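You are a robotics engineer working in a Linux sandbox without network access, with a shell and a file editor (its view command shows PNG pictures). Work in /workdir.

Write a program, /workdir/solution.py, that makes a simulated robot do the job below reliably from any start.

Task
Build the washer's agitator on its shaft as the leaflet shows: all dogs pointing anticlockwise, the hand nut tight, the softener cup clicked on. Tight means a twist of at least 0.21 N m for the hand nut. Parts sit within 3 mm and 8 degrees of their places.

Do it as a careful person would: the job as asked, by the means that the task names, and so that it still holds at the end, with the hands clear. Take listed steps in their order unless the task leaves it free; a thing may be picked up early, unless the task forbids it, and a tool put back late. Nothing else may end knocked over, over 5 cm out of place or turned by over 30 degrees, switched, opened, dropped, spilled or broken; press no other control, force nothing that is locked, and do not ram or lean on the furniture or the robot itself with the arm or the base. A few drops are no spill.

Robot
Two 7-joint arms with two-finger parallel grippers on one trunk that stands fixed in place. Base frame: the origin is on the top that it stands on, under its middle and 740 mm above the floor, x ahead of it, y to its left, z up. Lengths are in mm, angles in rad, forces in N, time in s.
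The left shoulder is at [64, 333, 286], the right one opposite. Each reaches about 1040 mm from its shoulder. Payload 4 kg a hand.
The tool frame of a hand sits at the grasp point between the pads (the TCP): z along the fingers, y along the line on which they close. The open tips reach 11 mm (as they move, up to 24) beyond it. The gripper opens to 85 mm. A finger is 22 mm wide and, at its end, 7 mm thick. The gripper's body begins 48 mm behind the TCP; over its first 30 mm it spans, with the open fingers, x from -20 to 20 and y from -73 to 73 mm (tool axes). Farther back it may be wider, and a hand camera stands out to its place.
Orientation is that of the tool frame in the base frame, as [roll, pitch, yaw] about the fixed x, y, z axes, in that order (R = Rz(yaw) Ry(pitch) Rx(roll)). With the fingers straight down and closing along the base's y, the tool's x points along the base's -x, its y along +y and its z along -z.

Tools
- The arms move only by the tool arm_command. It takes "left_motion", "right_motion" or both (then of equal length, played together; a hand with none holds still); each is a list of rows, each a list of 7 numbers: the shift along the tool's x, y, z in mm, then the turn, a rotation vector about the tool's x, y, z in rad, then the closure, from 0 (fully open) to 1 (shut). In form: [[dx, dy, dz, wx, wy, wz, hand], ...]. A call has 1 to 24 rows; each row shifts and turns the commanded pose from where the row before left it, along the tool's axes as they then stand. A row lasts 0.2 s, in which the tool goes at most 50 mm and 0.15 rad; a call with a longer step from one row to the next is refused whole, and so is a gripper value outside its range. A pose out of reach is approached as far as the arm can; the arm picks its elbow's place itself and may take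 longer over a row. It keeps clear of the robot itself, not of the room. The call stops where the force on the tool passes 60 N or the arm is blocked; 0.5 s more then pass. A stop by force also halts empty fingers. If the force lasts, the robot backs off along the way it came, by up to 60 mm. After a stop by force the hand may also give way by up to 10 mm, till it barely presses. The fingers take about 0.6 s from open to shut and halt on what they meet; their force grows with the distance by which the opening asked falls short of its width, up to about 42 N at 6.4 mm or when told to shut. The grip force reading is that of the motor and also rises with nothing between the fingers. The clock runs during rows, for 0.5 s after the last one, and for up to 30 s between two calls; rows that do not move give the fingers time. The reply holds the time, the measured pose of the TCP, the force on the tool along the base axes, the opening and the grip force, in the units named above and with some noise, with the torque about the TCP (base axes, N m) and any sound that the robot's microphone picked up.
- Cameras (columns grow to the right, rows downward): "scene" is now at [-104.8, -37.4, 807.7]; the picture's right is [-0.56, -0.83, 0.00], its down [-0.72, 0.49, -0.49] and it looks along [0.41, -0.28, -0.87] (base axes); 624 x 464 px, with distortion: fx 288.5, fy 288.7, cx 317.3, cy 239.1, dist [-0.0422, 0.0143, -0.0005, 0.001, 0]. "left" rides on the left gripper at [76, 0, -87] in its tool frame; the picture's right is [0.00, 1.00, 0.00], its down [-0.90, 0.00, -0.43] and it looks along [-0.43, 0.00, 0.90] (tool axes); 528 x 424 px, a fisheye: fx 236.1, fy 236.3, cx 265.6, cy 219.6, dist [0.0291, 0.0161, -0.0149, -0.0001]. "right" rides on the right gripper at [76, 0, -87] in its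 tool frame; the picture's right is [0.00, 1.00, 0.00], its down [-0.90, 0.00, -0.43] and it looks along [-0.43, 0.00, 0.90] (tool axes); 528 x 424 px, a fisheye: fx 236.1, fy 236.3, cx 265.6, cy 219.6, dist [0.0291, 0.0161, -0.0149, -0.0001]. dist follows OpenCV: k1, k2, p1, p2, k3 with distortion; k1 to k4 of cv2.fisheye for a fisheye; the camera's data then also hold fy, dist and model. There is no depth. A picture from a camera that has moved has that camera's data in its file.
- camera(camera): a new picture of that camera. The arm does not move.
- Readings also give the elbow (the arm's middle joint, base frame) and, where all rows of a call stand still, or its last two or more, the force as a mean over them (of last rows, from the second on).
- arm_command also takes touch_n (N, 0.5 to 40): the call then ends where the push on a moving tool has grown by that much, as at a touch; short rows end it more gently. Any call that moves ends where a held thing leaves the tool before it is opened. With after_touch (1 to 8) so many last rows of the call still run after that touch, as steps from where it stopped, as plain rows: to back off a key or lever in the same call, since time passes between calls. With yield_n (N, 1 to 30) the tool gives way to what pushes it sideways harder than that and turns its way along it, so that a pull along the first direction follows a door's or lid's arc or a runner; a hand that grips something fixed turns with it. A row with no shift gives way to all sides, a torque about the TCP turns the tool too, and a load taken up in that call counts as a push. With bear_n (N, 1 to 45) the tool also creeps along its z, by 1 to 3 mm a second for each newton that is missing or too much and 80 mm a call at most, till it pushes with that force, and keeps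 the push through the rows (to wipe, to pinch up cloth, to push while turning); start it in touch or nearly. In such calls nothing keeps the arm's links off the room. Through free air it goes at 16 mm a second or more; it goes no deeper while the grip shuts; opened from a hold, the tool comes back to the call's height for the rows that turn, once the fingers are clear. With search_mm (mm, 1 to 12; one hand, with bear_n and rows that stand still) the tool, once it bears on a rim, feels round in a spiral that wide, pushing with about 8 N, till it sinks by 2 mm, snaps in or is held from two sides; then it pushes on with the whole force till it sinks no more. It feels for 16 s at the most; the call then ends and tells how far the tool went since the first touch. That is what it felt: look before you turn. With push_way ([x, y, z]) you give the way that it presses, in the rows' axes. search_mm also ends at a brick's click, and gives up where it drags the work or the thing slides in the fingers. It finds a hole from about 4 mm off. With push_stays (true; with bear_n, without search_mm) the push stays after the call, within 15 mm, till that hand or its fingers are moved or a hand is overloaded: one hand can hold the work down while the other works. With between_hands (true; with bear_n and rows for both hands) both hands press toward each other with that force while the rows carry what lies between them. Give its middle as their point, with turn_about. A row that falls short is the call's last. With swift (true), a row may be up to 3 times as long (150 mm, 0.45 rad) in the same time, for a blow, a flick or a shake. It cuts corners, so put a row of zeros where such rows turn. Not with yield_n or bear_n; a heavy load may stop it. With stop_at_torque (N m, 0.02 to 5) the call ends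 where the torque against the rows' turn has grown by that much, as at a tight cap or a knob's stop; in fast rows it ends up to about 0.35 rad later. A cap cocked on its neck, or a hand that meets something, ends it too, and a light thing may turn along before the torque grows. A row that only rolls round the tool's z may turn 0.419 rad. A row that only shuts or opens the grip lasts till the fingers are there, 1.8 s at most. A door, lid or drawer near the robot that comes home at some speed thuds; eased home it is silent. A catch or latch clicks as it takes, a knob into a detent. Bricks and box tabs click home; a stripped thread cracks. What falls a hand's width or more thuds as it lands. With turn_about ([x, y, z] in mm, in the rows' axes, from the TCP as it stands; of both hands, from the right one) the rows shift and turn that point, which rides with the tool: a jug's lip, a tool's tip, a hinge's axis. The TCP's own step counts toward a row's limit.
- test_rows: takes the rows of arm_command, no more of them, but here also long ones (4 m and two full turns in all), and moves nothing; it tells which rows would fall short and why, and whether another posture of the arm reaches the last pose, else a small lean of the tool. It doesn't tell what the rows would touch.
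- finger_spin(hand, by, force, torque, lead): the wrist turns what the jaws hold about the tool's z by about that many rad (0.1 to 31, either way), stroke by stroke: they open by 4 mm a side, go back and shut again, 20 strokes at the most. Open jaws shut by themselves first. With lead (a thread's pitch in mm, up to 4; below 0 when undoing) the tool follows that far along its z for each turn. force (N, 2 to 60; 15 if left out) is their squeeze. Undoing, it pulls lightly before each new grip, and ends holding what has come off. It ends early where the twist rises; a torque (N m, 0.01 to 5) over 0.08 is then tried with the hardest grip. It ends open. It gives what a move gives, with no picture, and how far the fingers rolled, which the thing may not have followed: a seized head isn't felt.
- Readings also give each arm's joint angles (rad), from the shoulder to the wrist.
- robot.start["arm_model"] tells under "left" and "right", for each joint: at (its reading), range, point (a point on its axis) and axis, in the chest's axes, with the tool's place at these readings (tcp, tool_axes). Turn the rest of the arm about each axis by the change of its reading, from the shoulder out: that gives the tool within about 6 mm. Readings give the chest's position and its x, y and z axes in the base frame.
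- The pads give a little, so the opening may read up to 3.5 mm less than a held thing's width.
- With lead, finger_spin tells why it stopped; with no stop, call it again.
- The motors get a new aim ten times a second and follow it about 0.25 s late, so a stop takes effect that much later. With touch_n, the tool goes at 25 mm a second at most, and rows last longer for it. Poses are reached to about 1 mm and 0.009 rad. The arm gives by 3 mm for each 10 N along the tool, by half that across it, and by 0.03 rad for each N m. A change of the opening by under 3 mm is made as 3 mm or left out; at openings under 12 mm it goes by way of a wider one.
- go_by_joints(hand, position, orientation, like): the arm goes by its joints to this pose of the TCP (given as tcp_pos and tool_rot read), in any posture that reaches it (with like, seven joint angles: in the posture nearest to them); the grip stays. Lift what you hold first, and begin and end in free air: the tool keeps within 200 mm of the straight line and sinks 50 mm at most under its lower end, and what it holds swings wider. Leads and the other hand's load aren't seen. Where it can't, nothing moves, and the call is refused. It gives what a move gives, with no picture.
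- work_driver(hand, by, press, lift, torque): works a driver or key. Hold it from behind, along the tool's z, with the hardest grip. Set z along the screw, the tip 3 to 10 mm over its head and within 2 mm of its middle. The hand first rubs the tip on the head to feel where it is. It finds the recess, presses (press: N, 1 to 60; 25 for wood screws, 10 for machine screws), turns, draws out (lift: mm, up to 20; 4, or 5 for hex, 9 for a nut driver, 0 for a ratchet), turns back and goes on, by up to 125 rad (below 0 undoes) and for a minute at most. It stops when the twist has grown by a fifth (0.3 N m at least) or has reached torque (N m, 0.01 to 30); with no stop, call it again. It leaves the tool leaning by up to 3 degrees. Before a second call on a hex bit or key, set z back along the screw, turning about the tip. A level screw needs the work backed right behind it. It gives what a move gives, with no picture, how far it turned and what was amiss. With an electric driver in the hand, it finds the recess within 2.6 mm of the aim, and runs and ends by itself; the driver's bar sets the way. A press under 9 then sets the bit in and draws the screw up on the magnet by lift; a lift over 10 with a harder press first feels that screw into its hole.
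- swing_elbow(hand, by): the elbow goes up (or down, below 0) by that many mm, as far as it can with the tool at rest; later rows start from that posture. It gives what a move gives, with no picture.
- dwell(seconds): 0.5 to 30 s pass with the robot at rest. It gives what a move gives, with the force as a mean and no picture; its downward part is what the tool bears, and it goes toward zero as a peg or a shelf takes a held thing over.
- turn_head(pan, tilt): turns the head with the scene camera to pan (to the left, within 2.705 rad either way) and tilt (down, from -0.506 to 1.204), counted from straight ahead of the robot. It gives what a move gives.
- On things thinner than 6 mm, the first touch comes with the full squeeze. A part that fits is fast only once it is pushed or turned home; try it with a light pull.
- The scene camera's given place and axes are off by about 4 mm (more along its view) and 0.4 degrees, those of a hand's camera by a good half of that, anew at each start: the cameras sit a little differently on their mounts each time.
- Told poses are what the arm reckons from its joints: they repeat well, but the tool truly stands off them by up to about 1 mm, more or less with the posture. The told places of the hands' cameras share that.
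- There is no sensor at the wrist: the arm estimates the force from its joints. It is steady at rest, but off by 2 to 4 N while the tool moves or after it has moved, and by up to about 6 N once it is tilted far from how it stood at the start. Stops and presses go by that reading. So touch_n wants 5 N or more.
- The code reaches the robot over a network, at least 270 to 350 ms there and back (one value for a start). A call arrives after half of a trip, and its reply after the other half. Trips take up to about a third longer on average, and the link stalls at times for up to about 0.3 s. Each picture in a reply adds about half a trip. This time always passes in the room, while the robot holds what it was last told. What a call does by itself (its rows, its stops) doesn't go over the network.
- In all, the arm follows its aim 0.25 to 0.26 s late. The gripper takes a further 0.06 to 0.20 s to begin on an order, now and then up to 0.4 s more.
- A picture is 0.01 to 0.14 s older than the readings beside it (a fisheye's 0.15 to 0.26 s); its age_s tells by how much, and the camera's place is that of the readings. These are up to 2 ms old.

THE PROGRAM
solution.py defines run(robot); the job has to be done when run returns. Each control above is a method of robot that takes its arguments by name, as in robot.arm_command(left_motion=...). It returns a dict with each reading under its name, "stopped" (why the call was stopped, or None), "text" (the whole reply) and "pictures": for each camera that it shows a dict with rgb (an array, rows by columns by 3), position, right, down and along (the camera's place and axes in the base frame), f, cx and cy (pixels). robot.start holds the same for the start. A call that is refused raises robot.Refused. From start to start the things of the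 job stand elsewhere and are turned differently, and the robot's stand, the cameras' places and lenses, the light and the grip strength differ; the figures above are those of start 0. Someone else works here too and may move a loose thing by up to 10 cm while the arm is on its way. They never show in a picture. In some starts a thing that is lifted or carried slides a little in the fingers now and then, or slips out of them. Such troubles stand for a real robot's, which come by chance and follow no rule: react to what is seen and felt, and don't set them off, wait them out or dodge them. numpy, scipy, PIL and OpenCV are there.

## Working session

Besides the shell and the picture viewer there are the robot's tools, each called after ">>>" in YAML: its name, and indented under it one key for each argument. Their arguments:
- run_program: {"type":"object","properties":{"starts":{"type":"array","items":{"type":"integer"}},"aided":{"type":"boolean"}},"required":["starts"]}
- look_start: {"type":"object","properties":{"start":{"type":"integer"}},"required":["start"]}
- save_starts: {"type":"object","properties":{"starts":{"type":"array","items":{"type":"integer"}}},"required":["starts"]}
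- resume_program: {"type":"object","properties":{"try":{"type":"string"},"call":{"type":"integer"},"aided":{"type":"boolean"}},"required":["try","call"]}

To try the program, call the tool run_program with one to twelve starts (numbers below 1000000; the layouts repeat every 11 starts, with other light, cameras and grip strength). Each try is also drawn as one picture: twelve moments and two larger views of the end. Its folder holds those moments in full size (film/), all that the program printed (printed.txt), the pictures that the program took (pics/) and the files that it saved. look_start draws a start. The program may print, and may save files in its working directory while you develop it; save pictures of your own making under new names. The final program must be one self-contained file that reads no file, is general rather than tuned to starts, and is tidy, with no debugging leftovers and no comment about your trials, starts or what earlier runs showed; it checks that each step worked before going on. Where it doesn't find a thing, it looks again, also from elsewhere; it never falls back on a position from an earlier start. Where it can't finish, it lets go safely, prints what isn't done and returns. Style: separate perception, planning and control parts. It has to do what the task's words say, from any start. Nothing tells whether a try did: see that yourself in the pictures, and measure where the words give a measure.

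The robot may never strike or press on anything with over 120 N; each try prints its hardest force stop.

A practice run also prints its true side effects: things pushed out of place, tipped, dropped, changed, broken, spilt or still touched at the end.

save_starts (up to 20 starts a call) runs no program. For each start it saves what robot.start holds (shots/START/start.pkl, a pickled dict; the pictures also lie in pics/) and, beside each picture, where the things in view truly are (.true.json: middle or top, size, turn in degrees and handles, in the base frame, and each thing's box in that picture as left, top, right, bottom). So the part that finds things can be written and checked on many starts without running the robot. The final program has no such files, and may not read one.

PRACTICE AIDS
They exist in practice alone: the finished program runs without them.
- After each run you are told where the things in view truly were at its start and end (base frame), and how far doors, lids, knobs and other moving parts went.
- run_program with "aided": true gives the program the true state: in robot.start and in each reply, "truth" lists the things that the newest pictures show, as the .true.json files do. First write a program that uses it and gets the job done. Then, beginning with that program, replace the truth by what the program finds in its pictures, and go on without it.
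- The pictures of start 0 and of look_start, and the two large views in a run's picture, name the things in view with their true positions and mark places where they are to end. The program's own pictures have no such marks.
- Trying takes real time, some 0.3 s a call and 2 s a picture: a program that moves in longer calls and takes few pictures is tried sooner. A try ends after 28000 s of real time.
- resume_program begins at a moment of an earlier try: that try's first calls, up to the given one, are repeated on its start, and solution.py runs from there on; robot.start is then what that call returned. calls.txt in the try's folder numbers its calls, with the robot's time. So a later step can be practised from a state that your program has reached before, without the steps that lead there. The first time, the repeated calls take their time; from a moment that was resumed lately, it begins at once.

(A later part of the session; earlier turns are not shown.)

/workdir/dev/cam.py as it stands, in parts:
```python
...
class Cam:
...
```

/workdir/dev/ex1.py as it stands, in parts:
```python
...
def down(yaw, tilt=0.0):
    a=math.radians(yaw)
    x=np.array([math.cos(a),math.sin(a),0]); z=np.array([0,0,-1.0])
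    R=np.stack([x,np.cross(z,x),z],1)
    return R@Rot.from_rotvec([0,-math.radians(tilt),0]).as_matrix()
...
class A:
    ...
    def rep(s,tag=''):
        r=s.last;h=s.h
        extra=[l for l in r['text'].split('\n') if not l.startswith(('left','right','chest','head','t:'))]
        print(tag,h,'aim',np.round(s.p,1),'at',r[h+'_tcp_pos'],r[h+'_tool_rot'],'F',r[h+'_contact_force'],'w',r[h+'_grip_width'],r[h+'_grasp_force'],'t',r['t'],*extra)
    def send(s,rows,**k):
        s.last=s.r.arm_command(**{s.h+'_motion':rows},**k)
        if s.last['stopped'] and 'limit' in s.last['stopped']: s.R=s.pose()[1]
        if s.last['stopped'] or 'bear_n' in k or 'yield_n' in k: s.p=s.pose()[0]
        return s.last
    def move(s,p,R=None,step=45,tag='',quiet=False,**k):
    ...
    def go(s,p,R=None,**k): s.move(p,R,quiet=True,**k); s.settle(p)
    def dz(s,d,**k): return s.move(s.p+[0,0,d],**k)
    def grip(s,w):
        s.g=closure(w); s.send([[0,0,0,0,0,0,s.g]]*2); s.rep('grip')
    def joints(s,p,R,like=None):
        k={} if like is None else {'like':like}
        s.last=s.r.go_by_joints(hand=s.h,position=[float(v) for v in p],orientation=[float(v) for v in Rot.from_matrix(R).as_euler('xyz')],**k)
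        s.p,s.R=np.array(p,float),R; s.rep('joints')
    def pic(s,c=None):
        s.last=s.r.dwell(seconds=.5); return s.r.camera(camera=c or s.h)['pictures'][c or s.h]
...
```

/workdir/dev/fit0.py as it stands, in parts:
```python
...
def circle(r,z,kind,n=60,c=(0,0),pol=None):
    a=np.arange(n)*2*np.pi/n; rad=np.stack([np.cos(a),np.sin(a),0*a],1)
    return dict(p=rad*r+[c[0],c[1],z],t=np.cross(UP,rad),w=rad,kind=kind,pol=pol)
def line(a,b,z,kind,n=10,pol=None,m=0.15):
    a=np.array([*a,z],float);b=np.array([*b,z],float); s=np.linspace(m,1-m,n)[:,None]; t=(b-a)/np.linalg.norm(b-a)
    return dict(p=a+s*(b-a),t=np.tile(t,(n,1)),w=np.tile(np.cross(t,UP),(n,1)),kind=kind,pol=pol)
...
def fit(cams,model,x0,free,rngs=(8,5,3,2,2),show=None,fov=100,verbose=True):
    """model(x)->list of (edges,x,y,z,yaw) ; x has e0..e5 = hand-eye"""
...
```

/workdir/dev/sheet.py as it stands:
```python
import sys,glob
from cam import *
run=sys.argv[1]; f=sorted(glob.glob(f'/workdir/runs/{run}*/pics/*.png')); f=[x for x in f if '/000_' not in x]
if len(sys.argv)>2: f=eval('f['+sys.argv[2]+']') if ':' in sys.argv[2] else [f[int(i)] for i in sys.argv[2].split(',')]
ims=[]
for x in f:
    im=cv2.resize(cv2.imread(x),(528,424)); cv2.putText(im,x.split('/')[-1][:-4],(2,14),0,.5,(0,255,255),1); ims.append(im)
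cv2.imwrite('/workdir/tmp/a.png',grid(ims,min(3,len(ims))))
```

>>> resume_program:
  try: "013_start0"
  call: 140

```text
start 0: the program ran to its end; ended at 347 s after 98 calls; force stops 0; side effects: none; picture: runs/014_start0/film.png
truly, at the start (base frame, mm): vaned base middle [171.0, -612.0, 83.0], turned 70.0 degrees; thrust ring middle [323.0, -409.0, 4.0], turned 33.0 degrees; spiral auger middle [165.0, -35.0, 47.0], turned 94.0 degrees; drive cam middle [321.0, -45.0, 12.0], turned 97.0 degrees; agitator dog middle [68.0, 118.0, 9.0], turned 15.0 degrees; agitator dog middle [386.0, -222.0, 9.0], turned -106.0 degrees; agitator dog middle [311.0, 223.0, 9.0], turned 51.0 degrees; agitator dog middle [416.0, -110.0, 9.0], turned -92.0 degrees; dog retainer middle [378.0, -551.0, 8.0], turned -159.0 degrees; hand nut middle [401.0, -276.0, 9.0], turned -53.0 degrees; softener cup middle [417.0, 99.0, 48.0], turned 148.0 degrees
truly, at the end (base frame, mm): vaned base middle [200.0, -250.0, 95.0], turned 90.0 degrees; spiral auger middle [201.0, -251.0, 144.0], turned 94.0 degrees; drive cam middle [199.0, -250.0, 189.0], turned 90.0 degrees; agitator dog middle [68.0, 118.0, 9.0], turned 15.0 degrees; agitator dog middle [206.0, -281.0, 192.0], turned -91.0 degrees; agitator dog middle [311.0, 223.0, 9.0], turned 51.0 degrees; agitator dog middle [231.0, -243.0, 192.0], turned 0.0 degrees; dog retainer middle [378.0, -551.0, 8.0], turned -159.0 degrees; hand nut middle [401.0, -276.0, 9.0], turned -53.0 degrees; softener cup middle [417.0, 99.0, 48.0], turned 148.0 degrees
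.4, -219.9, 285.7] [3.141, 0.002, -0.279] F [0.0, -1.3, 1.6] w 12.7 42.0 t 282.1
 right aim [ 201.8 -281.4  285. ] at [201.7, -281.7, 284.9] [3.141, -0.004, -0.003] F [-0.1, -0.4, 1.1] w 12.7 41.6 t 285.7
settled 1 right aim [ 201.2 -281.2  244.8] at [201.9, -281.1, 244.5] [-3.141, 0.0, -0.004] F [-0.7, 0.2, 0.0] w 12.7 41.8 t 287.8
 right aim [ 202.4 -281.   218.6] at [202.4, -281.0, 218.6] [-3.141, 0.0, -0.004] F [0.0, 1.2, 0.2] w 12.7 41.9 t 293.9 stopped in row 17 (right hand): the force on the tool changed by as much as was asked; the commanded pose now lies on the row's line, as far along as the tool got
grip right aim [ 202.4 -281.   218.6] at [202.2, -281.4, 218.8] [3.14, 0.0, -0.004] F [-0.3, -0.4, 0.7] w 17.7 0.0 t 297.2
 right aim [ 202.4 -281.   268.6] at [201.9, -281.2, 268.5] [-3.141, -0.002, -0.004] F [1.1, 0.5, 0.5] w 17.7 0.1 t 301.1
 right aim [ 202.4 -281.   290. ] at [201.2, -281.0, 289.9] [-3.141, -0.002, -0.004] F [2.1, -0.7, 0.9] w 17.7 0.0 t 304.0
 right aim [ 408.7 -110.2  290. ] at [407.4, -110.8, 289.9] [3.142, 0.003, -0.033] F [0.9, -0.2, -0.7] w 17.7 0.1 t 306.8
grip right aim [ 408.7 -110.2  290. ] at [407.9, -109.9, 290.0] [3.14, 0.003, -0.033] F [1.1, 0.1, -0.8] w 23.7 0.1 t 309.0
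 right aim [ 408.7 -110.2   70. ] at [407.6, -110.5, 69.1] [3.14, 0.0, -0.031] F [0.2, -0.5, -0.2] w 23.7 0.1 t 311.0
settled 4 right aim [ 409.8 -110.2   35.2] at [409.0, -110.5, 34.6] [3.14, 0.0, -0.033] F [0.2, -0.5, -0.8] w 23.7 0.1 t 317.3
grip right aim [ 409.8 -110.2   35.2] at [409.0, -110.4, 34.7] [3.14, -0.002, -0.033] F [0.4, -0.4, -1.1] w 12.7 41.9 t 320.8
 right aim [ 409.8 -110.2  285.2] at [409.0, -110.6, 285.3] [3.141, -0.002, -0.033] F [0.4, 1.1, 0.2] w 12.7 41.5 t 324.9
 right aim [ 233.  -250.2  285. ] at [232.3, -250.7, 284.5] [-3.138, 0.002, 1.567] F [1.4, 1.2, 0.7] w 12.7 42.0 t 330.0
settled 0 right aim [ 233.  -250.2  245. ] at [232.8, -250.1, 245.1] [-3.14, 0.002, 1.567] F [1.3, 0.3, 0.5] w 12.7 41.5 t 331.1
 right aim [ 233.3 -250.3  217.9] at [233.3, -250.3, 217.9] [-3.14, 0.002, 1.567] F [0.8, 1.3, 2.0] w 12.7 42.0 t 337.2 stopped in row 17 (right hand): the force on the tool changed by as much as was asked; the commanded pose now lies on the row's line, as far along as the tool got
grip right aim [ 233.3 -250.3  217.9] at [233.3, -250.4, 217.9] [-3.14, 0.002, 1.567] F [1.6, 0.4, 1.4] w 17.7 0.0 t 340.7
 right aim [ 233.3 -250.3  267.9] at [232.8, -250.7, 267.8] [-3.14, 0.0, 1.567] F [1.2, -1.7, -0.8] w 17.7 0.0 t 344.5
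```

```bash
cd /workdir/dev; head -16 ../runs/014*/printed.txt | cut -c1-220; python sheet.py 014 1,3,4,5,8,10,12,13,14,19,20,22; tail -2 ../runs/014*/calls.txt
```

```text
 left aim [470.  60. 330.] at [469.4, 60.1, 329.5] [-3.141, -1.224, -2.267] F [-1.0, -2.2, -1.6] w 85.3 0.0 t 212.3
joints right aim [300. -80. 300.] at [299.8, -79.8, 300.1] [3.14, 0.002, 0.117] F [0.7, -1.2, 0.4] w 14.0 0.0 t 215.8
grip right aim [300. -80. 300.] at [299.8, -80.2, 300.1] [3.141, 0.002, 0.117] F [0.8, -1.4, 0.5] w 34.1 0.0 t 217.3
 right aim [322.  -45.5  80. ] at [321.6, -46.4, 80.0] [3.14, 0.003, 0.119] F [-0.8, 0.7, 0.2] w 34.1 0.0 t 219.3
settled 0 right aim [322.  -45.5  38. ] at [322.3, -45.6, 37.7] [3.14, 0.003, 0.119] F [1.5, -0.2, 0.0] w 34.1 0.0 t 220.3
grip right aim [322.  -45.5  38. ] at [322.2, -45.9, 38.0] [-3.141, 0.003, 0.119] F [1.5, -0.6, -0.2] w 23.7 41.9 t 223.7
 right aim [322.  -45.5 288. ] at [322.6, -46.1, 288.4] [3.14, 0.002, 0.117] F [0.6, -0.9, -1.0] w 23.7 41.8 t 227.6
joints right aim [ 268. -212.  290.] at [268.0, -212.2, 290.2] [-3.138, 0.0, 0.002] F [0.7, -0.6, -0.5] w 23.7 41.9 t 232.7
 left aim [ 390. -130.  200.] at [390.4, -128.8, 200.8] [-3.14, -1.223, -2.583] F [-1.4, -1.8, -0.7] w 85.3 0.0 t 235.5
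settled 1 right aim [ 202.4 -250.   280.2] at [201.5, -250.3, 279.8] [-3.138, 0.002, 0.002] F [1.0, -0.8, -1.3] w 23.7 41.8 t 237.9
 right aim [ 201.6 -250.   231.4] at [201.6, -250.0, 231.4] [-3.138, 0.002, 0.002] F [-0.3, 0.4, -0.9] w 23.7 41.7 t 243.5 stopped in row 15 (right hand): the force on the tool changed by as much as was asked; the comman
grip right aim [ 201.6 -250.   231.4] at [202.2, -250.0, 231.6] [-3.138, 0.004, 0.002] F [1.3, 1.2, 0.7] w 33.5 0.0 t 248.8
 right aim [ 201.6 -250.   311.4] at [202.2, -250.2, 311.7] [-3.138, 0.002, 0.002] F [2.1, 0.8, 0.2] w 33.5 0.2 t 250.9
settled 4 right aim [ 125.7 -250.   250.4] at [126.6, -250.3, 250.6] [-3.141, 0.0, 0.002] F [0.0, 0.4, -1.0] w 33.5 0.0 t 261.3
 left aim [470.  60. 330.] at [468.9, 59.3, 329.1] [3.14, -1.223, -2.266] F [0.4, -1.6, -2.1] w 85.3 0.0 t 266.0
 right aim [ 125.7 -250.   290. ] at [126.7, -250.4, 290.1] [-3.14, -0.003, 0.002] F [1.3, -0.3, 0.1] w 33.5 0.1 t 267.0
237 345.9 s dwell
238 346.2 s camera
```

View /workdir/tmp/a.png

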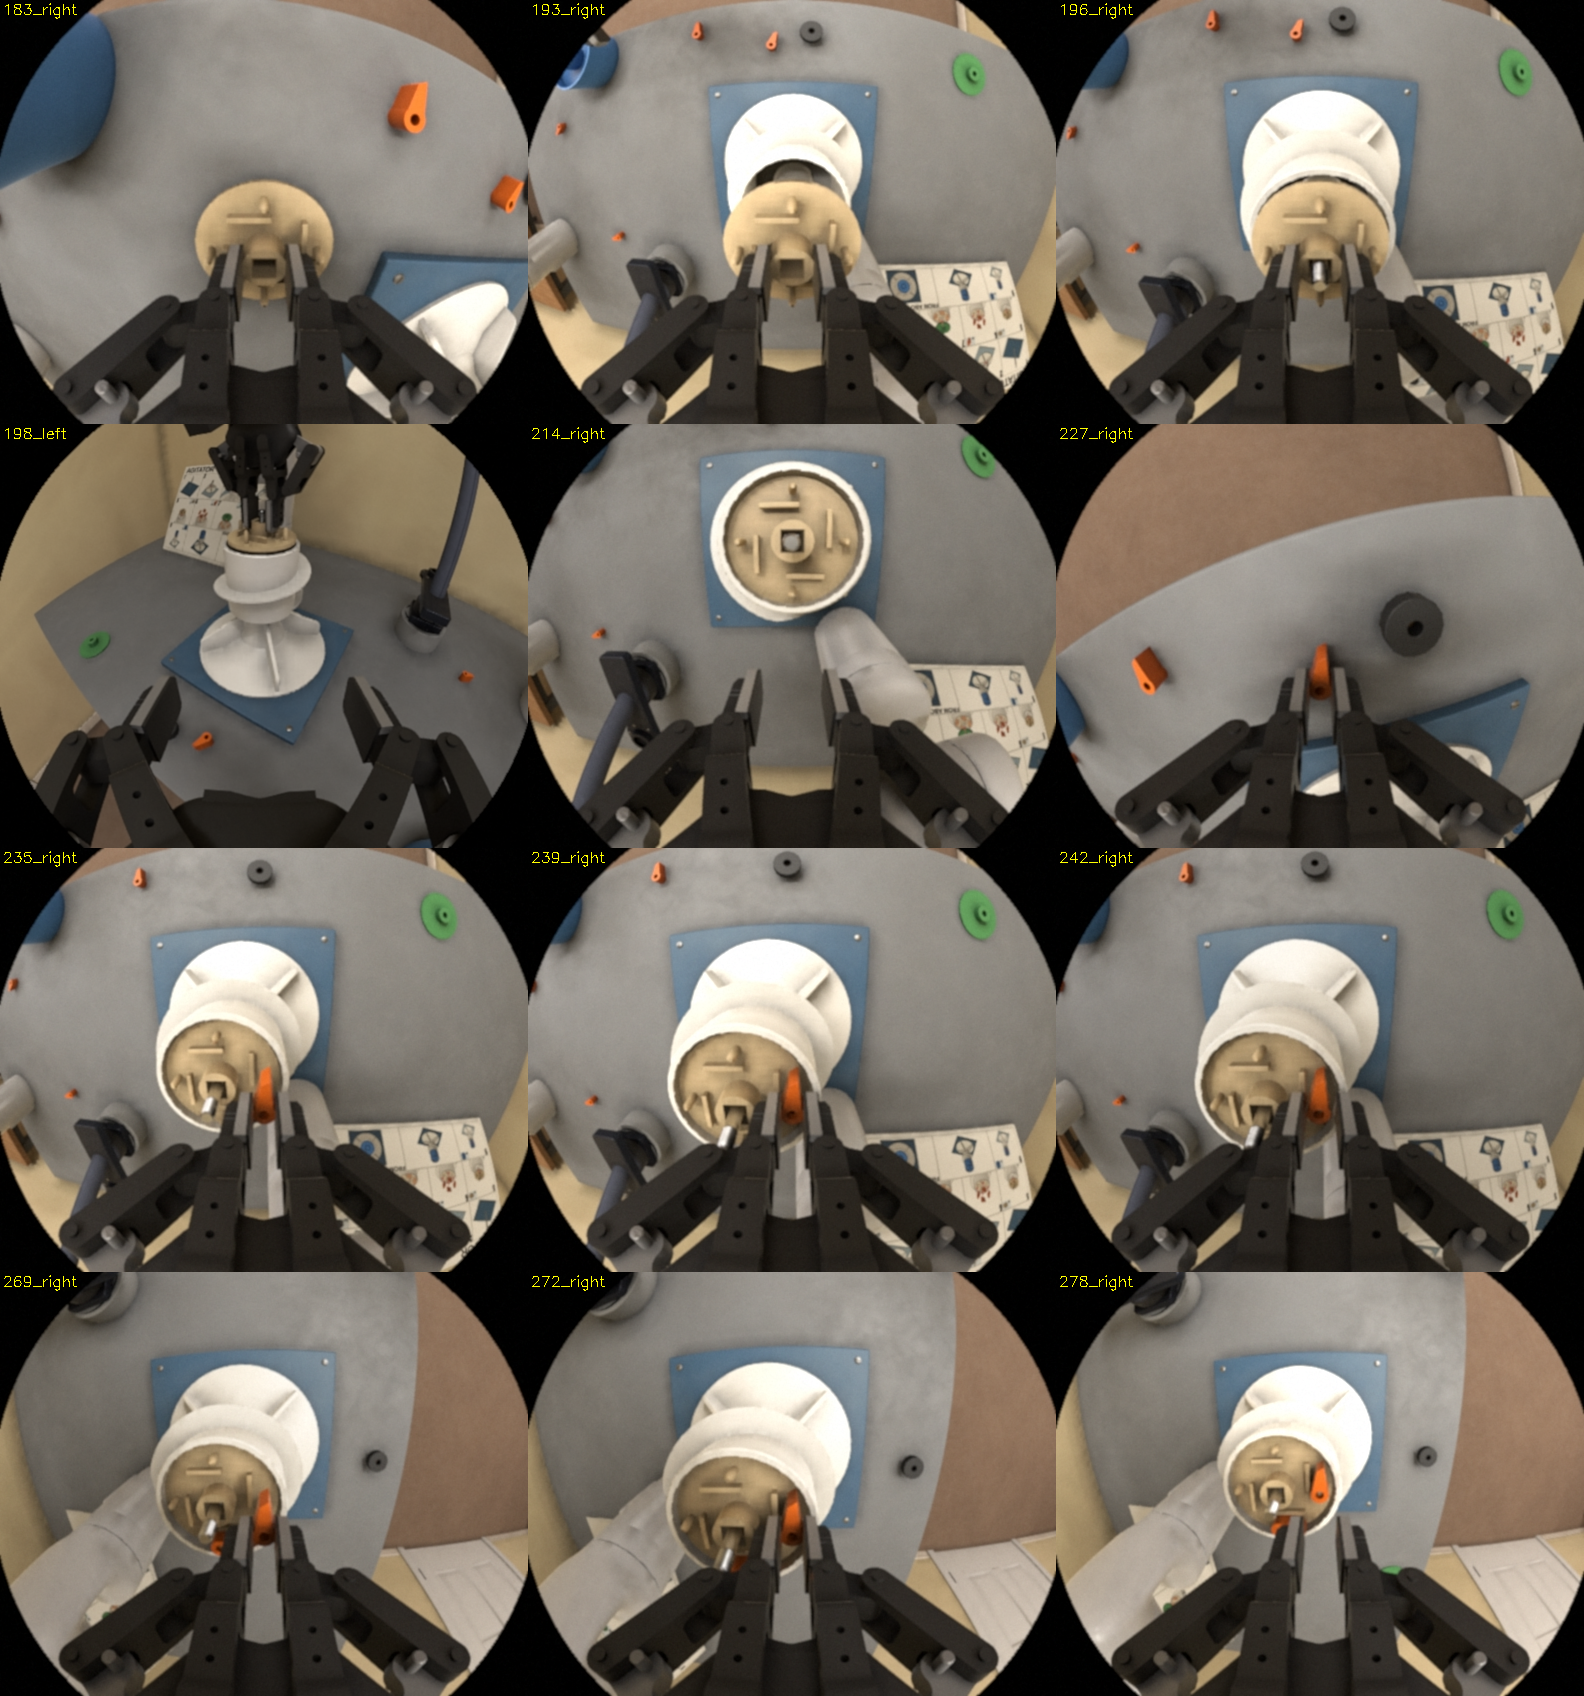

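```bash
cd /workdir/dev; cat > ../solution.py <<'EOF'
import sys; sys.path.insert(0,'/workdir/dev')
from ex1 import *
from fit0 import fit, circle, line, Cam, DARK
ER={'e0': 0.99, 'e1': 0.14, 'e2': 0.9, 'e3': 0.34, 'e4': 0.2, 'e5': 0.4}
OR=(.8,-.1,-.6)
def dog(x):
    h=circle(6.55,18,'all',24,pol=OR); k=h['w'][:,1]<.45
    for a in 'ptw': h[a]=h[a][k]
    return [([h,circle(2.8,18,'all',16,pol=DARK),line((5.3,4),(3,21),18,'all',pol=OR),line((-2.1,18),(-5.3,4),18,'all',pol=OR)],x['x'],x['y'],0,x['yaw'])]
def run(robot):
    L=A(robot,'left'); R=A(robot,'right')
    L.joints([450,450,400],down(0),[0,0.3,0,1.2,0,1.6,0])
    for D,yaw,hd,ph,hp in (((317.6,218),51,-39,90,0),((71,111),15,105,180,-90)):
        D=np.array([*D,0]); R.move([R.p[0],R.p[1],290]); az=math.atan2(D[1]+330,D[0]-60)
        R.joints(D+Z*290,down(hd),[az,.4,0,1.3,0,1.4,math.radians(hd)-az]); R.grip(24); R.move(D+Z*60)
        x=fit([Cam(R.pic())],dog,dict(x=D[0],y=D[1],yaw=yaw,**ER),['x','y','yaw'],(6,4,2,2)); D=np.array([x['x'],x['y'],0])
        R.go(D+Z*35); R.pic(); R.grip(0); R.pic()
        R.dz(250); R.pic()
        P=S+31.2*np.array([math.cos(math.radians(ph)),math.sin(math.radians(ph)),0])
        R.joints([268,-212,290],down(hp),[0.52,-0.2,0,1.9,0,1.4,math.radians(hp)-.52])
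        R.move(P+Z*285); R.go(P+Z*245); R.pic()
        R.dz(-35,step=2,touch_n=6); R.pic()
        R.grip(18); R.pic(); R.dz(50,step=10); R.pic()
    R.move(S+Z*270,down(0)); R.go(S+Z*255-[76,0,0]); R.pic(); R.dz(40)
    C=np.array([379.5,-552.1,0])
    R.joints(C+Z*280,down(-30),[-.6,0.2,0,1.6,0,1.4,0])
    R.grip(38); R.move(C+Z*80); R.go(C+Z*29.5); R.pic(); R.grip(0); R.pic()
    R.dz(250); R.pic()
    R.joints([268,-212,290],down(30),[0.52,-0.2,0,1.9,0,1.4,0])
    L.joints([390,-130,200],down(-148,-70))
    R.go(S+Z*270); R.pic()
    R.dz(-50,step=3,touch_n=8); R.pic(); L.pic()
    R.grip(34); R.dz(70,step=15); R.pic(); L.pic()
EOF
```

```text
(no output)
```

>>> resume_program:
  try: "014_start0"
  call: 237

```text
start 0: the program ran to its end; ended at 512 s after 103 calls; force stops 0; side effects: none; picture: runs/015_start0/film.png
truly, at the start (base frame, mm): vaned base middle [171.0, -612.0, 83.0], turned 70.0 degrees; thrust ring middle [323.0, -409.0, 4.0], turned 33.0 degrees; spiral auger middle [165.0, -35.0, 47.0], turned 94.0 degrees; drive cam middle [321.0, -45.0, 12.0], turned 97.0 degrees; agitator dog middle [68.0, 118.0, 9.0], turned 15.0 degrees; agitator dog middle [386.0, -222.0, 9.0], turned -106.0 degrees; agitator dog middle [311.0, 223.0, 9.0], turned 51.0 degrees; agitator dog middle [416.0, -110.0, 9.0], turned -92.0 degrees; dog retainer middle [378.0, -551.0, 8.0], turned -159.0 degrees; hand nut middle [401.0, -276.0, 9.0], turned -53.0 degrees; softener cup middle [417.0, 99.0, 48.0], turned 148.0 degrees
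truly, at the end (base frame, mm): vaned base middle [200.0, -250.0, 95.0], turned 90.0 degrees; spiral auger middle [201.0, -251.0, 144.0], turned 94.0 degrees; drive cam middle [201.0, -251.0, 189.0], turned 90.0 degrees; agitator dog middle [170.0, -258.0, 192.0], turned -179.0 degrees; agitator dog middle [208.0, -282.0, 192.0], turned -90.0 degrees; agitator dog middle [193.0, -219.0, 192.0], turned 90.0 degrees; agitator dog middle [232.0, -243.0, 192.0], turned 1.0 degrees; dog retainer middle [200.0, -250.0, 210.0], turned -100.0 degrees; hand nut middle [401.0, -276.0, 9.0], turned -53.0 degrees; softener cup middle [417.0, 99.0, 48.0], turned 148.0 degrees
02, -1.569] F [-1.6, 1.8, -0.2] w 12.7 41.9 t 439.4 stopped in row 17 (right hand): the force on the tool changed by as much as was asked; the commanded pose now lies on the row's line, as far along as the tool got
grip right aim [ 170.8 -249.5  218.8] at [170.5, -249.5, 219.2] [3.14, 0.002, -1.567] F [-3.1, 2.6, 0.7] w 17.7 0.1 t 442.7
 right aim [ 170.8 -249.5  268.8] at [171.0, -249.9, 268.5] [3.14, 0.002, -1.569] F [1.6, 1.6, -1.2] w 17.7 0.0 t 446.6
 right aim [ 201.8 -250.2  270. ] at [202.2, -250.7, 269.8] [-3.14, 0.004, -0.002] F [0.5, -0.3, -0.9] w 17.7 0.1 t 451.8
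settled 4 right aim [ 125.8 -249.2  255.3] at [125.4, -249.5, 255.3] [-3.14, 0.003, -0.003] F [0.6, 1.1, 0.7] w 17.7 0.0 t 459.1
 right aim [ 125.8 -249.2  295.3] at [125.1, -249.8, 295.4] [-3.138, 0.002, -0.003] F [1.1, 0.6, -0.8] w 17.7 0.1 t 462.0
joints right aim [ 379.5 -552.1  280. ] at [378.9, -552.3, 280.0] [-3.138, -0.002, -0.518] F [0.6, -0.9, -0.8] w 17.7 0.1 t 466.6
grip right aim [ 379.5 -552.1  280. ] at [379.1, -551.9, 280.1] [-3.138, -0.002, -0.527] F [0.0, -1.4, -1.1] w 37.7 0.1 t 468.1
 right aim [ 379.5 -552.1   80. ] at [378.6, -552.0, 80.2] [-3.138, 0.0, -0.527] F [1.5, -1.4, -0.4] w 37.7 0.1 t 470.1
settled 0 right aim [ 379.5 -552.1   29.5] at [379.3, -552.2, 29.1] [-3.138, 0.0, -0.527] F [1.3, -0.2, 0.3] w 37.7 0.2 t 471.3
grip right aim [ 379.5 -552.1   29.5] at [379.3, -552.1, 29.3] [-3.138, -0.002, -0.525] F [1.4, -0.3, 0.5] w 23.7 41.6 t 474.6
 right aim [ 379.5 -552.1  279.5] at [378.4, -552.1, 280.1] [-3.14, -0.002, -0.527] F [1.2, 0.3, -1.0] w 23.7 41.6 t 478.5
joints right aim [ 268. -212.  290.] at [267.7, -212.1, 290.3] [3.14, -0.003, 0.522] F [0.5, -0.5, -0.9] w 23.7 41.7 t 483.6
joints left aim [ 390. -130.  200.] at [390.1, -130.3, 199.6] [3.126, -1.218, -2.567] F [-1.3, -0.9, -1.4] w 85.3 0.0 t 489.7
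settled 4 right aim [ 202.  -250.4  269.6] at [201.7, -249.7, 270.0] [3.14, -0.003, 0.522] F [1.7, -0.7, -0.5] w 23.7 41.7 t 496.2
 right aim [ 201.8 -250.1  245.6] at [201.8, -250.1, 245.6] [3.14, -0.003, 0.522] F [0.5, -0.3, -0.4] w 23.7 41.8 t 501.1 stopped in row 11 (right hand): the force on the tool changed by as much as was asked; the commanded pose now lies on the row's line, as far along as the tool got
grip right aim [ 201.8 -250.1  245.6] at [201.9, -250.1, 245.6] [3.14, -0.003, 0.522] F [1.0, -0.3, -0.8] w 33.3 0.0 t 506.4
 right aim [ 201.8 -250.1  315.6] at [202.1, -250.7, 316.1] [-3.142, -0.005, 0.52] F [0.8, 0.5, 0.5] w 33.3 0.0 t 508.3
```

```bash
cd /workdir/dev; grep -i -E "stop|lean|fell|thud|click" ../runs/015*/printed.txt | cut -c1-220; python sheet.py 015 4,5,12,13,16,18,20,21,24; tail -2 ../runs/015*/calls.txt
```

```text
 right aim [ 201.4 -218.6  218.8] at [201.4, -218.6, 218.8] [3.14, 0.0, -0.005] F [0.4, 0.3, 1.8] w 12.7 42.2 t 392.6 stopped in row 16 (right hand): the force on the tool changed by as much as was asked; the commanded p
 right aim [ 170.8 -249.5  218.8] at [170.8, -249.5, 218.8] [3.14, 0.002, -1.569] F [-1.6, 1.8, -0.2] w 12.7 41.9 t 439.4 stopped in row 17 (right hand): the force on the tool changed by as much as was asked; the command
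 right aim [ 201.8 -250.1  245.6] at [201.8, -250.1, 245.6] [3.14, -0.003, 0.522] F [0.5, -0.3, -0.4] w 23.7 41.8 t 501.1 stopped in row 11 (right hand): the force on the tool changed by as much as was asked; the command
339 511.5 s dwell
340 511.9 s camera
```

View /workdir/tmp/a.png

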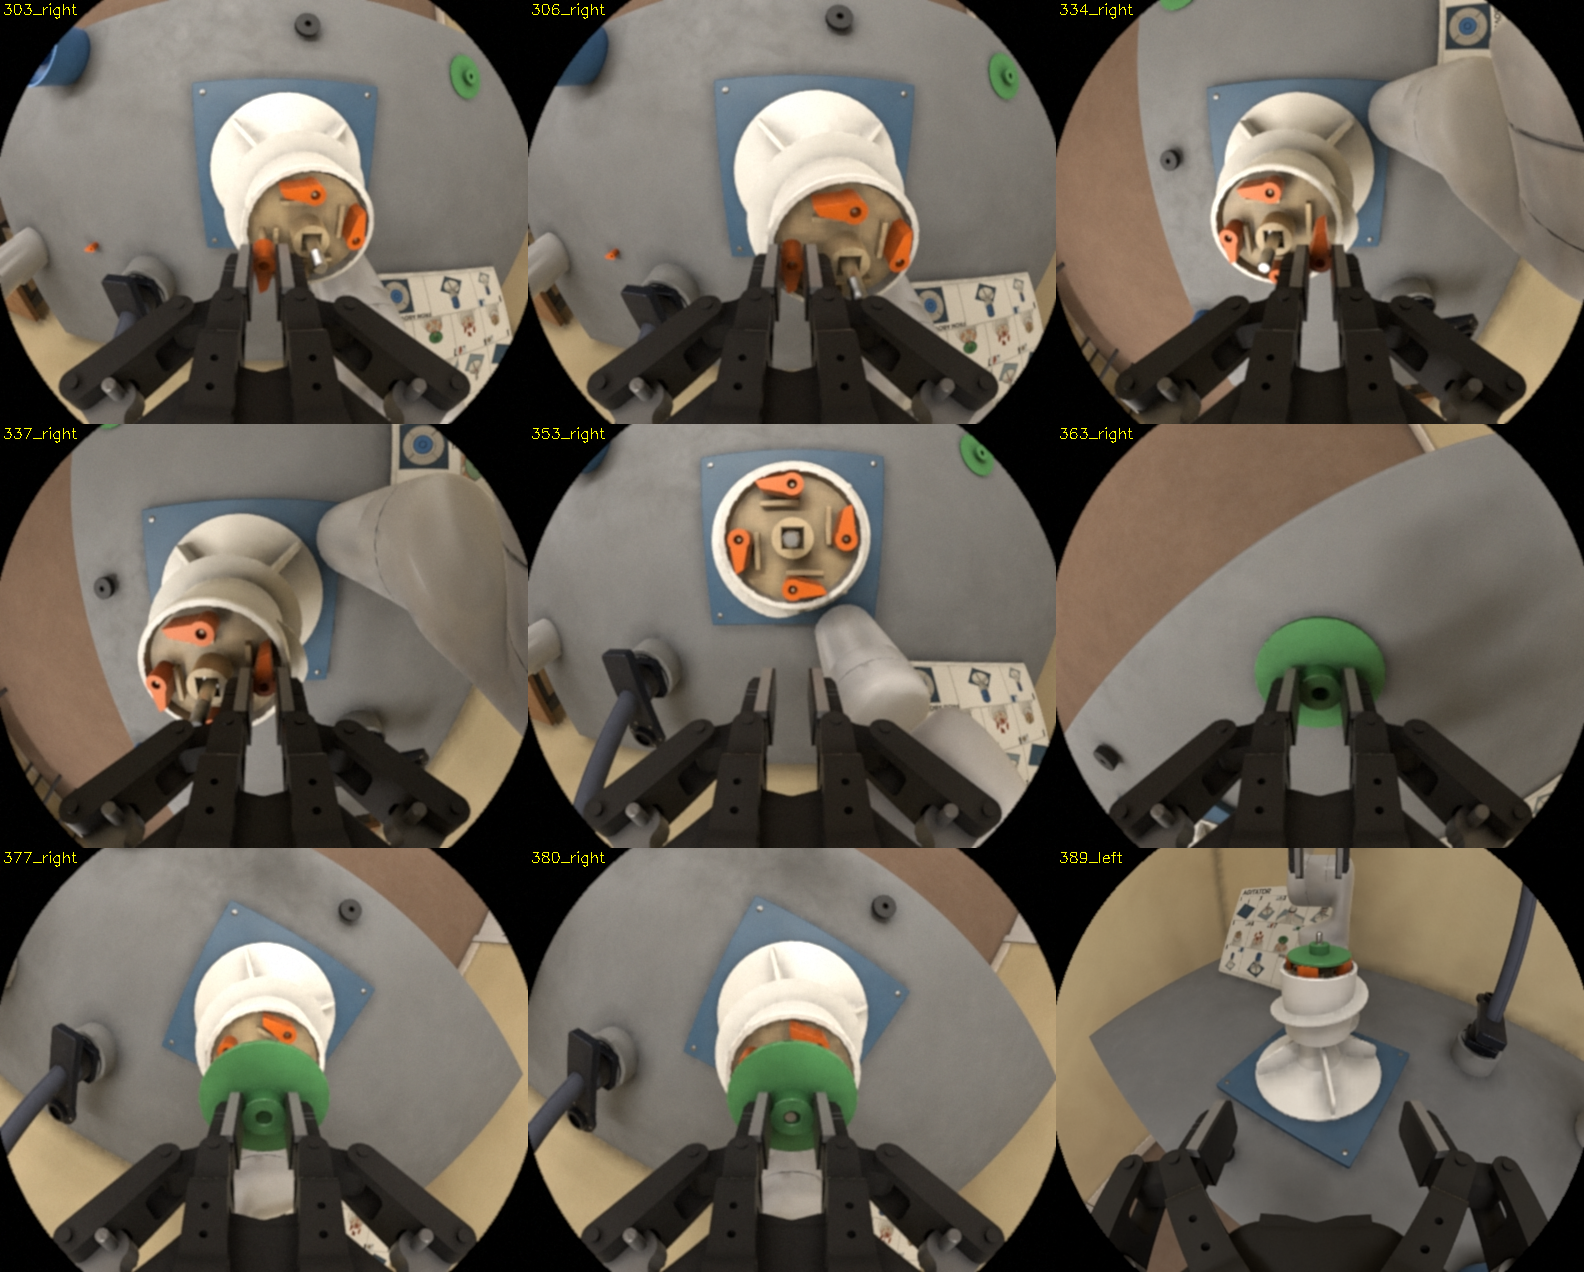

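```bash
cd /workdir/dev; cat > ../solution.py <<'EOF'
import sys; sys.path.insert(0,'/workdir/dev')
from ex1 import *
def run(robot):
    L=A(robot,'left'); R=A(robot,'right')
    L.move([470,60,330],down(-130,-70))
    C=np.array([402.6,-276.7,0])
    R.move(C+Z*300,down(10))
    R.grip(48); R.move(C+Z*80); R.go(C+Z*28); R.pic(); R.grip(0); R.pic()
    R.dz(250); R.pic()
    R.joints([268,-212,290],down(30),[0.52,-0.2,0,1.9,0,1.4,0])
    L.joints([390,-130,200],down(-148,-70))
    R.go(S+Z*270); R.pic()
    R.dz(-30,step=2,touch_n=6); R.pic(); L.pic()
    R.send([[0,0,0,0,0,0,1]]*3,bear_n=5); R.rep('bear')
    for i in range(5):
        R.last=robot.finger_spin(hand='right',by=12,force=20,torque=0.3,lead=1.25); R.rep('spin'); print(R.last['right_moment'],R.last['stopped'],[k for k in R.last if not k.startswith(('left','right'))]); R.pic(); L.pic()
        if R.last['stopped']: break
EOF
```

```text
(no output)
```

>>> resume_program:
  try: "015_start0"
  call: 339

```text
start 0: the program ran to its end; ended at 766 s after 54 calls; force stops 0; side effects: none; picture: runs/016_start0/film.png
truly, at the start (base frame, mm): vaned base middle [171.0, -612.0, 83.0], turned 70.0 degrees; thrust ring middle [323.0, -409.0, 4.0], turned 33.0 degrees; spiral auger middle [165.0, -35.0, 47.0], turned 94.0 degrees; drive cam middle [321.0, -45.0, 12.0], turned 97.0 degrees; agitator dog middle [68.0, 118.0, 9.0], turned 15.0 degrees; agitator dog middle [386.0, -222.0, 9.0], turned -106.0 degrees; agitator dog middle [311.0, 223.0, 9.0], turned 51.0 degrees; agitator dog middle [416.0, -110.0, 9.0], turned -92.0 degrees; dog retainer middle [378.0, -551.0, 8.0], turned -159.0 degrees; hand nut middle [401.0, -276.0, 9.0], turned -53.0 degrees; softener cup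 middle [417.0, 99.0, 48.0], turned 148.0 degrees
truly, at the end (base frame, mm): vaned base middle [200.0, -250.0, 95.0], turned 90.0 degrees; spiral auger middle [201.0, -251.0, 144.0], turned 94.0 degrees; drive cam middle [201.0, -251.0, 189.0], turned 90.0 degrees; agitator dog middle [170.0, -258.0, 192.0], turned -179.0 degrees; agitator dog middle [208.0, -282.0, 192.0], turned -90.0 degrees; agitator dog middle [193.0, -219.0, 192.0], turned 90.0 degrees; agitator dog middle [232.0, -243.0, 192.0], turned 1.0 degrees; dog retainer middle [200.0, -250.0, 209.0], turned -100.0 degrees; hand nut middle [200.0, -250.0, 226.0], turned -66.0 degrees; softener cup middle [417.0, 99.0, 48.0], turned 148.0 degrees
t 533.7
joints right aim [ 268. -212.  290.] at [267.5, -212.2, 289.7] [3.141, 0.002, 0.522] F [1.8, -0.7, -1.3] w 29.6 42.5 t 537.5
joints left aim [ 390. -130.  200.] at [390.2, -129.8, 200.1] [-3.129, -1.222, -2.594] F [-1.0, -1.6, -0.6] w 85.3 0.0 t 540.7
settled 0 right aim [ 201.8 -250.2  270. ] at [201.9, -250.4, 269.9] [-3.14, 0.0, 0.522] F [0.7, 0.6, 0.4] w 29.6 42.0 t 541.9
 right aim [ 202.  -249.2  253.4] at [202.0, -249.2, 253.4] [3.141, 0.0, 0.522] F [2.1, 1.4, 1.3] w 29.6 42.2 t 546.9 stopped in row 11 (right hand): the force on the tool changed by as much as was asked; the commanded pose now lies on the row's line, as far along as the tool got
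bear right aim [ 202.  -249.3  253.4] at [202.0, -249.3, 253.4] [-3.14, 0.0, 0.522] F [1.8, 2.9, 5.9] w 29.6 41.6 t 552.0
spin right aim [ 202.  -249.3  253.4] at [200.5, -250.5, 252.6] [3.142, 0.004, -2.046] F [0.9, -0.5, 1.2] w 44.7 0.1 t 600.8 fingers rolled: 12.008 strokes: 5
[-0.05, 0.05, -0.05] None ['stopped', 'text', 't', 'chest position', 'chest axes', 'head pan, tilt', 'fingers rolled', 'strokes', 'pictures']
spin right aim [ 202.  -249.3  253.4] at [200.8, -250.4, 251.5] [3.128, 0.014, -1.494] F [1.1, -1.0, -0.6] w 44.7 0.1 t 662.7 fingers rolled: 12.008 strokes: 6
[0.19, 0.11, 0.05] None ['stopped', 'text', 't', 'chest position', 'chest axes', 'head pan, tilt', 'fingers rolled', 'strokes', 'pictures']
spin right aim [ 202.  -249.3  253.4] at [200.4, -251.4, 250.9] [-3.136, -0.014, 2.218] F [1.4, 0.0, 0.5] w 44.7 0.1 t 716.7 fingers rolled: 12.008 strokes: 5
[0.06, 0.16, 0.14] None ['stopped', 'text', 't', 'chest position', 'chest axes', 'head pan, tilt', 'fingers rolled', 'strokes', 'pictures']
spin right aim [ 202.  -249.3  253.4] at [200.6, -250.9, 250.5] [3.126, 0.0, -2.239] F [1.0, 0.4, 1.2] w 44.7 0.0 t 746.8 fingers rolled: 2.234 strokes: 3 stopped: the twist at the wrist rose to the torque asked for
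[-0.17, 0.23, -0.01] the twist at the wrist rose to the torque asked for ['stopped', 'text', 't', 'chest position', 'chest axes', 'head pan, tilt', 'fingers rolled', 'strokes', 'pictures']
spin right aim [ 202.  -249.3  253.4] at [200.6, -250.7, 250.4] [3.131, 0.0, -2.33] F [1.4, -0.6, -1.5] w 44.7 0.1 t 762.4 fingers rolled: 0.017 strokes: 2 stopped: the twist at the wrist rose to the torque asked for
[-0.14, 0.11, 0.11] the twist at the wrist rose to the torque asked for ['stopped', 'text', 't', 'chest position', 'chest axes', 'head pan, tilt', 'fingers rolled', 'strokes', 'pictures']
```

```bash
cd /workdir/dev; head -8 ../runs/016*/printed.txt | cut -c1-220; python sheet.py 016 1,3,4,5,6,8,10,12,15; tail -28 ../runs/016*/calls.txt | tr '\n' ';'
```

```text
 left aim [470.  60. 330.] at [470.0, 59.2, 329.6] [3.14, -1.219, -2.267] F [1.2, -1.8, -1.0] w 85.3 0.0 t 514.3
 right aim [ 402.6 -276.7  300. ] at [402.8, -277.0, 298.7] [3.14, 0.007, 0.176] F [1.3, 0.3, 0.2] w 33.3 0.0 t 516.3
grip right aim [ 402.6 -276.7  300. ] at [402.3, -276.7, 298.7] [3.138, 0.005, 0.178] F [1.3, 0.2, 0.2] w 48.4 0.1 t 517.8
 right aim [ 402.6 -276.7   80. ] at [401.7, -276.5, 79.2] [3.14, 0.007, 0.178] F [1.8, 1.0, -2.2] w 48.4 0.0 t 519.7
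settled 4 right aim [ 404.1 -277.6   29.2] at [402.7, -277.7, 27.8] [3.14, 0.005, 0.178] F [0.8, 0.5, 1.1] w 48.4 0.0 t 526.1
grip right aim [ 404.1 -277.6   29.2] at [402.7, -277.6, 27.8] [3.14, 0.005, 0.178] F [0.7, 0.6, 1.3] w 29.6 41.9 t 529.7
 right aim [ 404.1 -277.6  279.2] at [403.4, -277.2, 279.0] [3.138, 0.005, 0.178] F [1.4, -0.5, -1.8] w 29.6 42.7 t 533.7
joints right aim [ 268. -212.  290.] at [267.5, -212.2, 289.7] [3.141, 0.002, 0.522] F [1.8, -0.7, -1.3] w 29.6 42.5 t 537.5
366 550.1 s dwell;367 550.4 s camera;368 552.0 s arm_command;369 600.8 s finger_spin;370 602.1 s dwell;371 602.4 s camera;372 603.9 s dwell;373 604.3 s camera;374 662.7 s finger_spin;375 664.0 s dwell;376 664.4 s camera;377 665.9 s dwell;378 666.2 s camera;379 716.7 s finger_spin;380 718.1 s dwell;381 718.5 s camera;382 720.0 s dwell;383 720.3 s camera;384 746.8 s finger_spin;385 748.2 s dwell;386 748.5 s camera;387 750.1 s dwell;388 750.4 s camera;389 762.4 s finger_spin;390 763.7 s dwell;391 764.0 s camera;392 765.6 s dwell;393 765.9 s camera;
```

View /workdir/tmp/a.png

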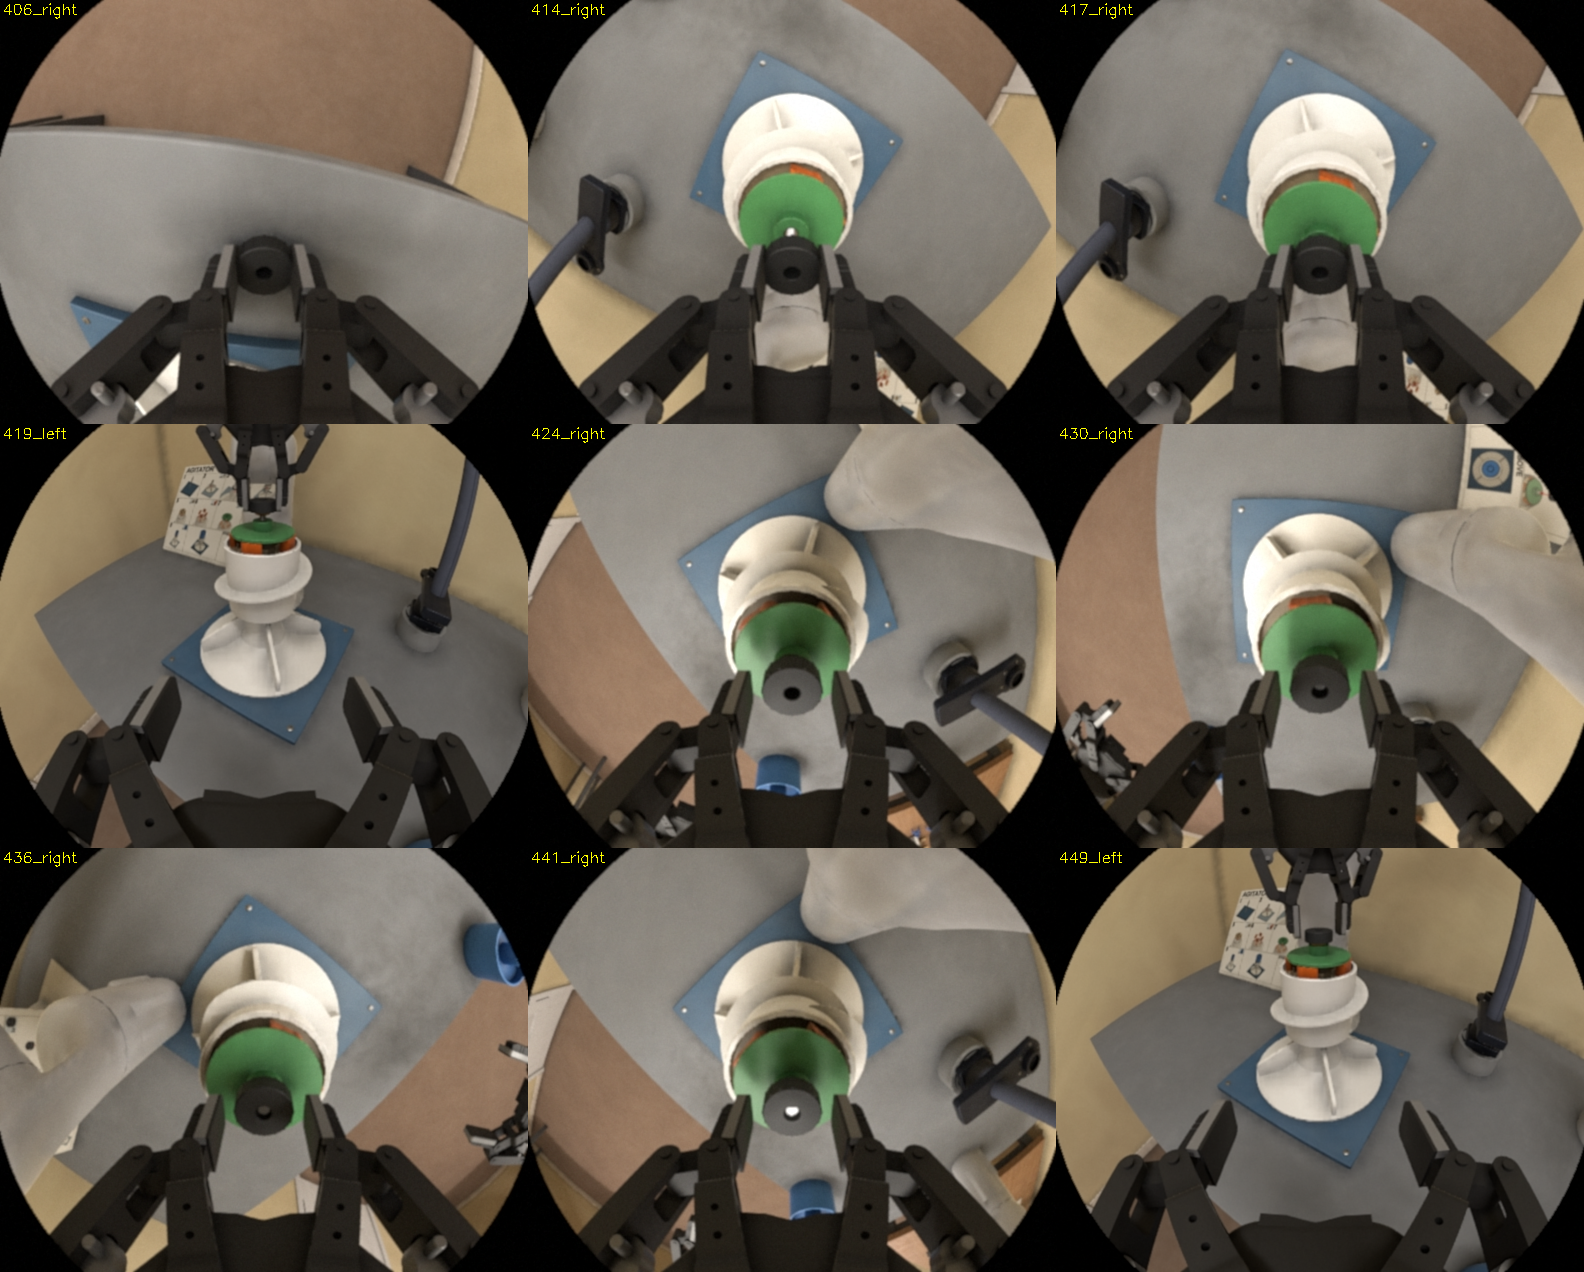

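```bash
cd /workdir/dev; cat > ../solution.py <<'EOF'
import sys; sys.path.insert(0,'/workdir/dev')
from ex1 import *
from fit0 import fit, circle, line, Cam, DARK
ER={'e0': 0.99, 'e1': 0.14, 'e2': 0.9, 'e3': 0.34, 'e4': 0.2, 'e5': 0.4}
B=(-.7,0,.7)
def cup(x): return [([circle(51,77.5,'far',pol=B),circle(48,77.5,'all',pol=DARK),circle(16,97,'far',40)],x['x'],x['y'],0,0)]
def run(robot):
    L=A(robot,'left'); R=A(robot,'right')
    R.dz(70)
    L.joints([450,450,400],down(0),[0,0.3,0,1.2,0,1.6,0])
    C=np.array([417.5,98.5,0])
    R.joints(C+Z*300,down(50),[.87,.4,0,1.3,0,1.4,0]); R.grip(48); R.move(C+Z*150)
    x=fit([Cam(R.pic())],cup,dict(x=C[0],y=C[1],**ER),['x','y'],(6,4,2,2)); C=np.array([x['x'],x['y'],0])
    R.go(C+Z*104); R.pic(); R.grip(0); R.pic()
    R.dz(270); R.pic()
    R.joints([268,-212,374],down(30),[0.52,-0.2,0,1.9,0,1.4,0])
    L.joints([390,-130,120],down(-148,-75))
    R.go(S+Z*360); R.pic(); L.pic()
    R.dz(-90,step=4,touch_n=8); R.pic(); L.pic()
    for f in (10,20,30):
        R.send([[0,0,0,0,0,0,1]]*8,bear_n=f); R.rep('bear'); R.pic(); L.pic()
    R.dz(6,step=1,touch_n=8)
    R.grip(48); R.dz(60,step=15); R.pic(); L.pic()
EOF
```

```text
(no output)
```

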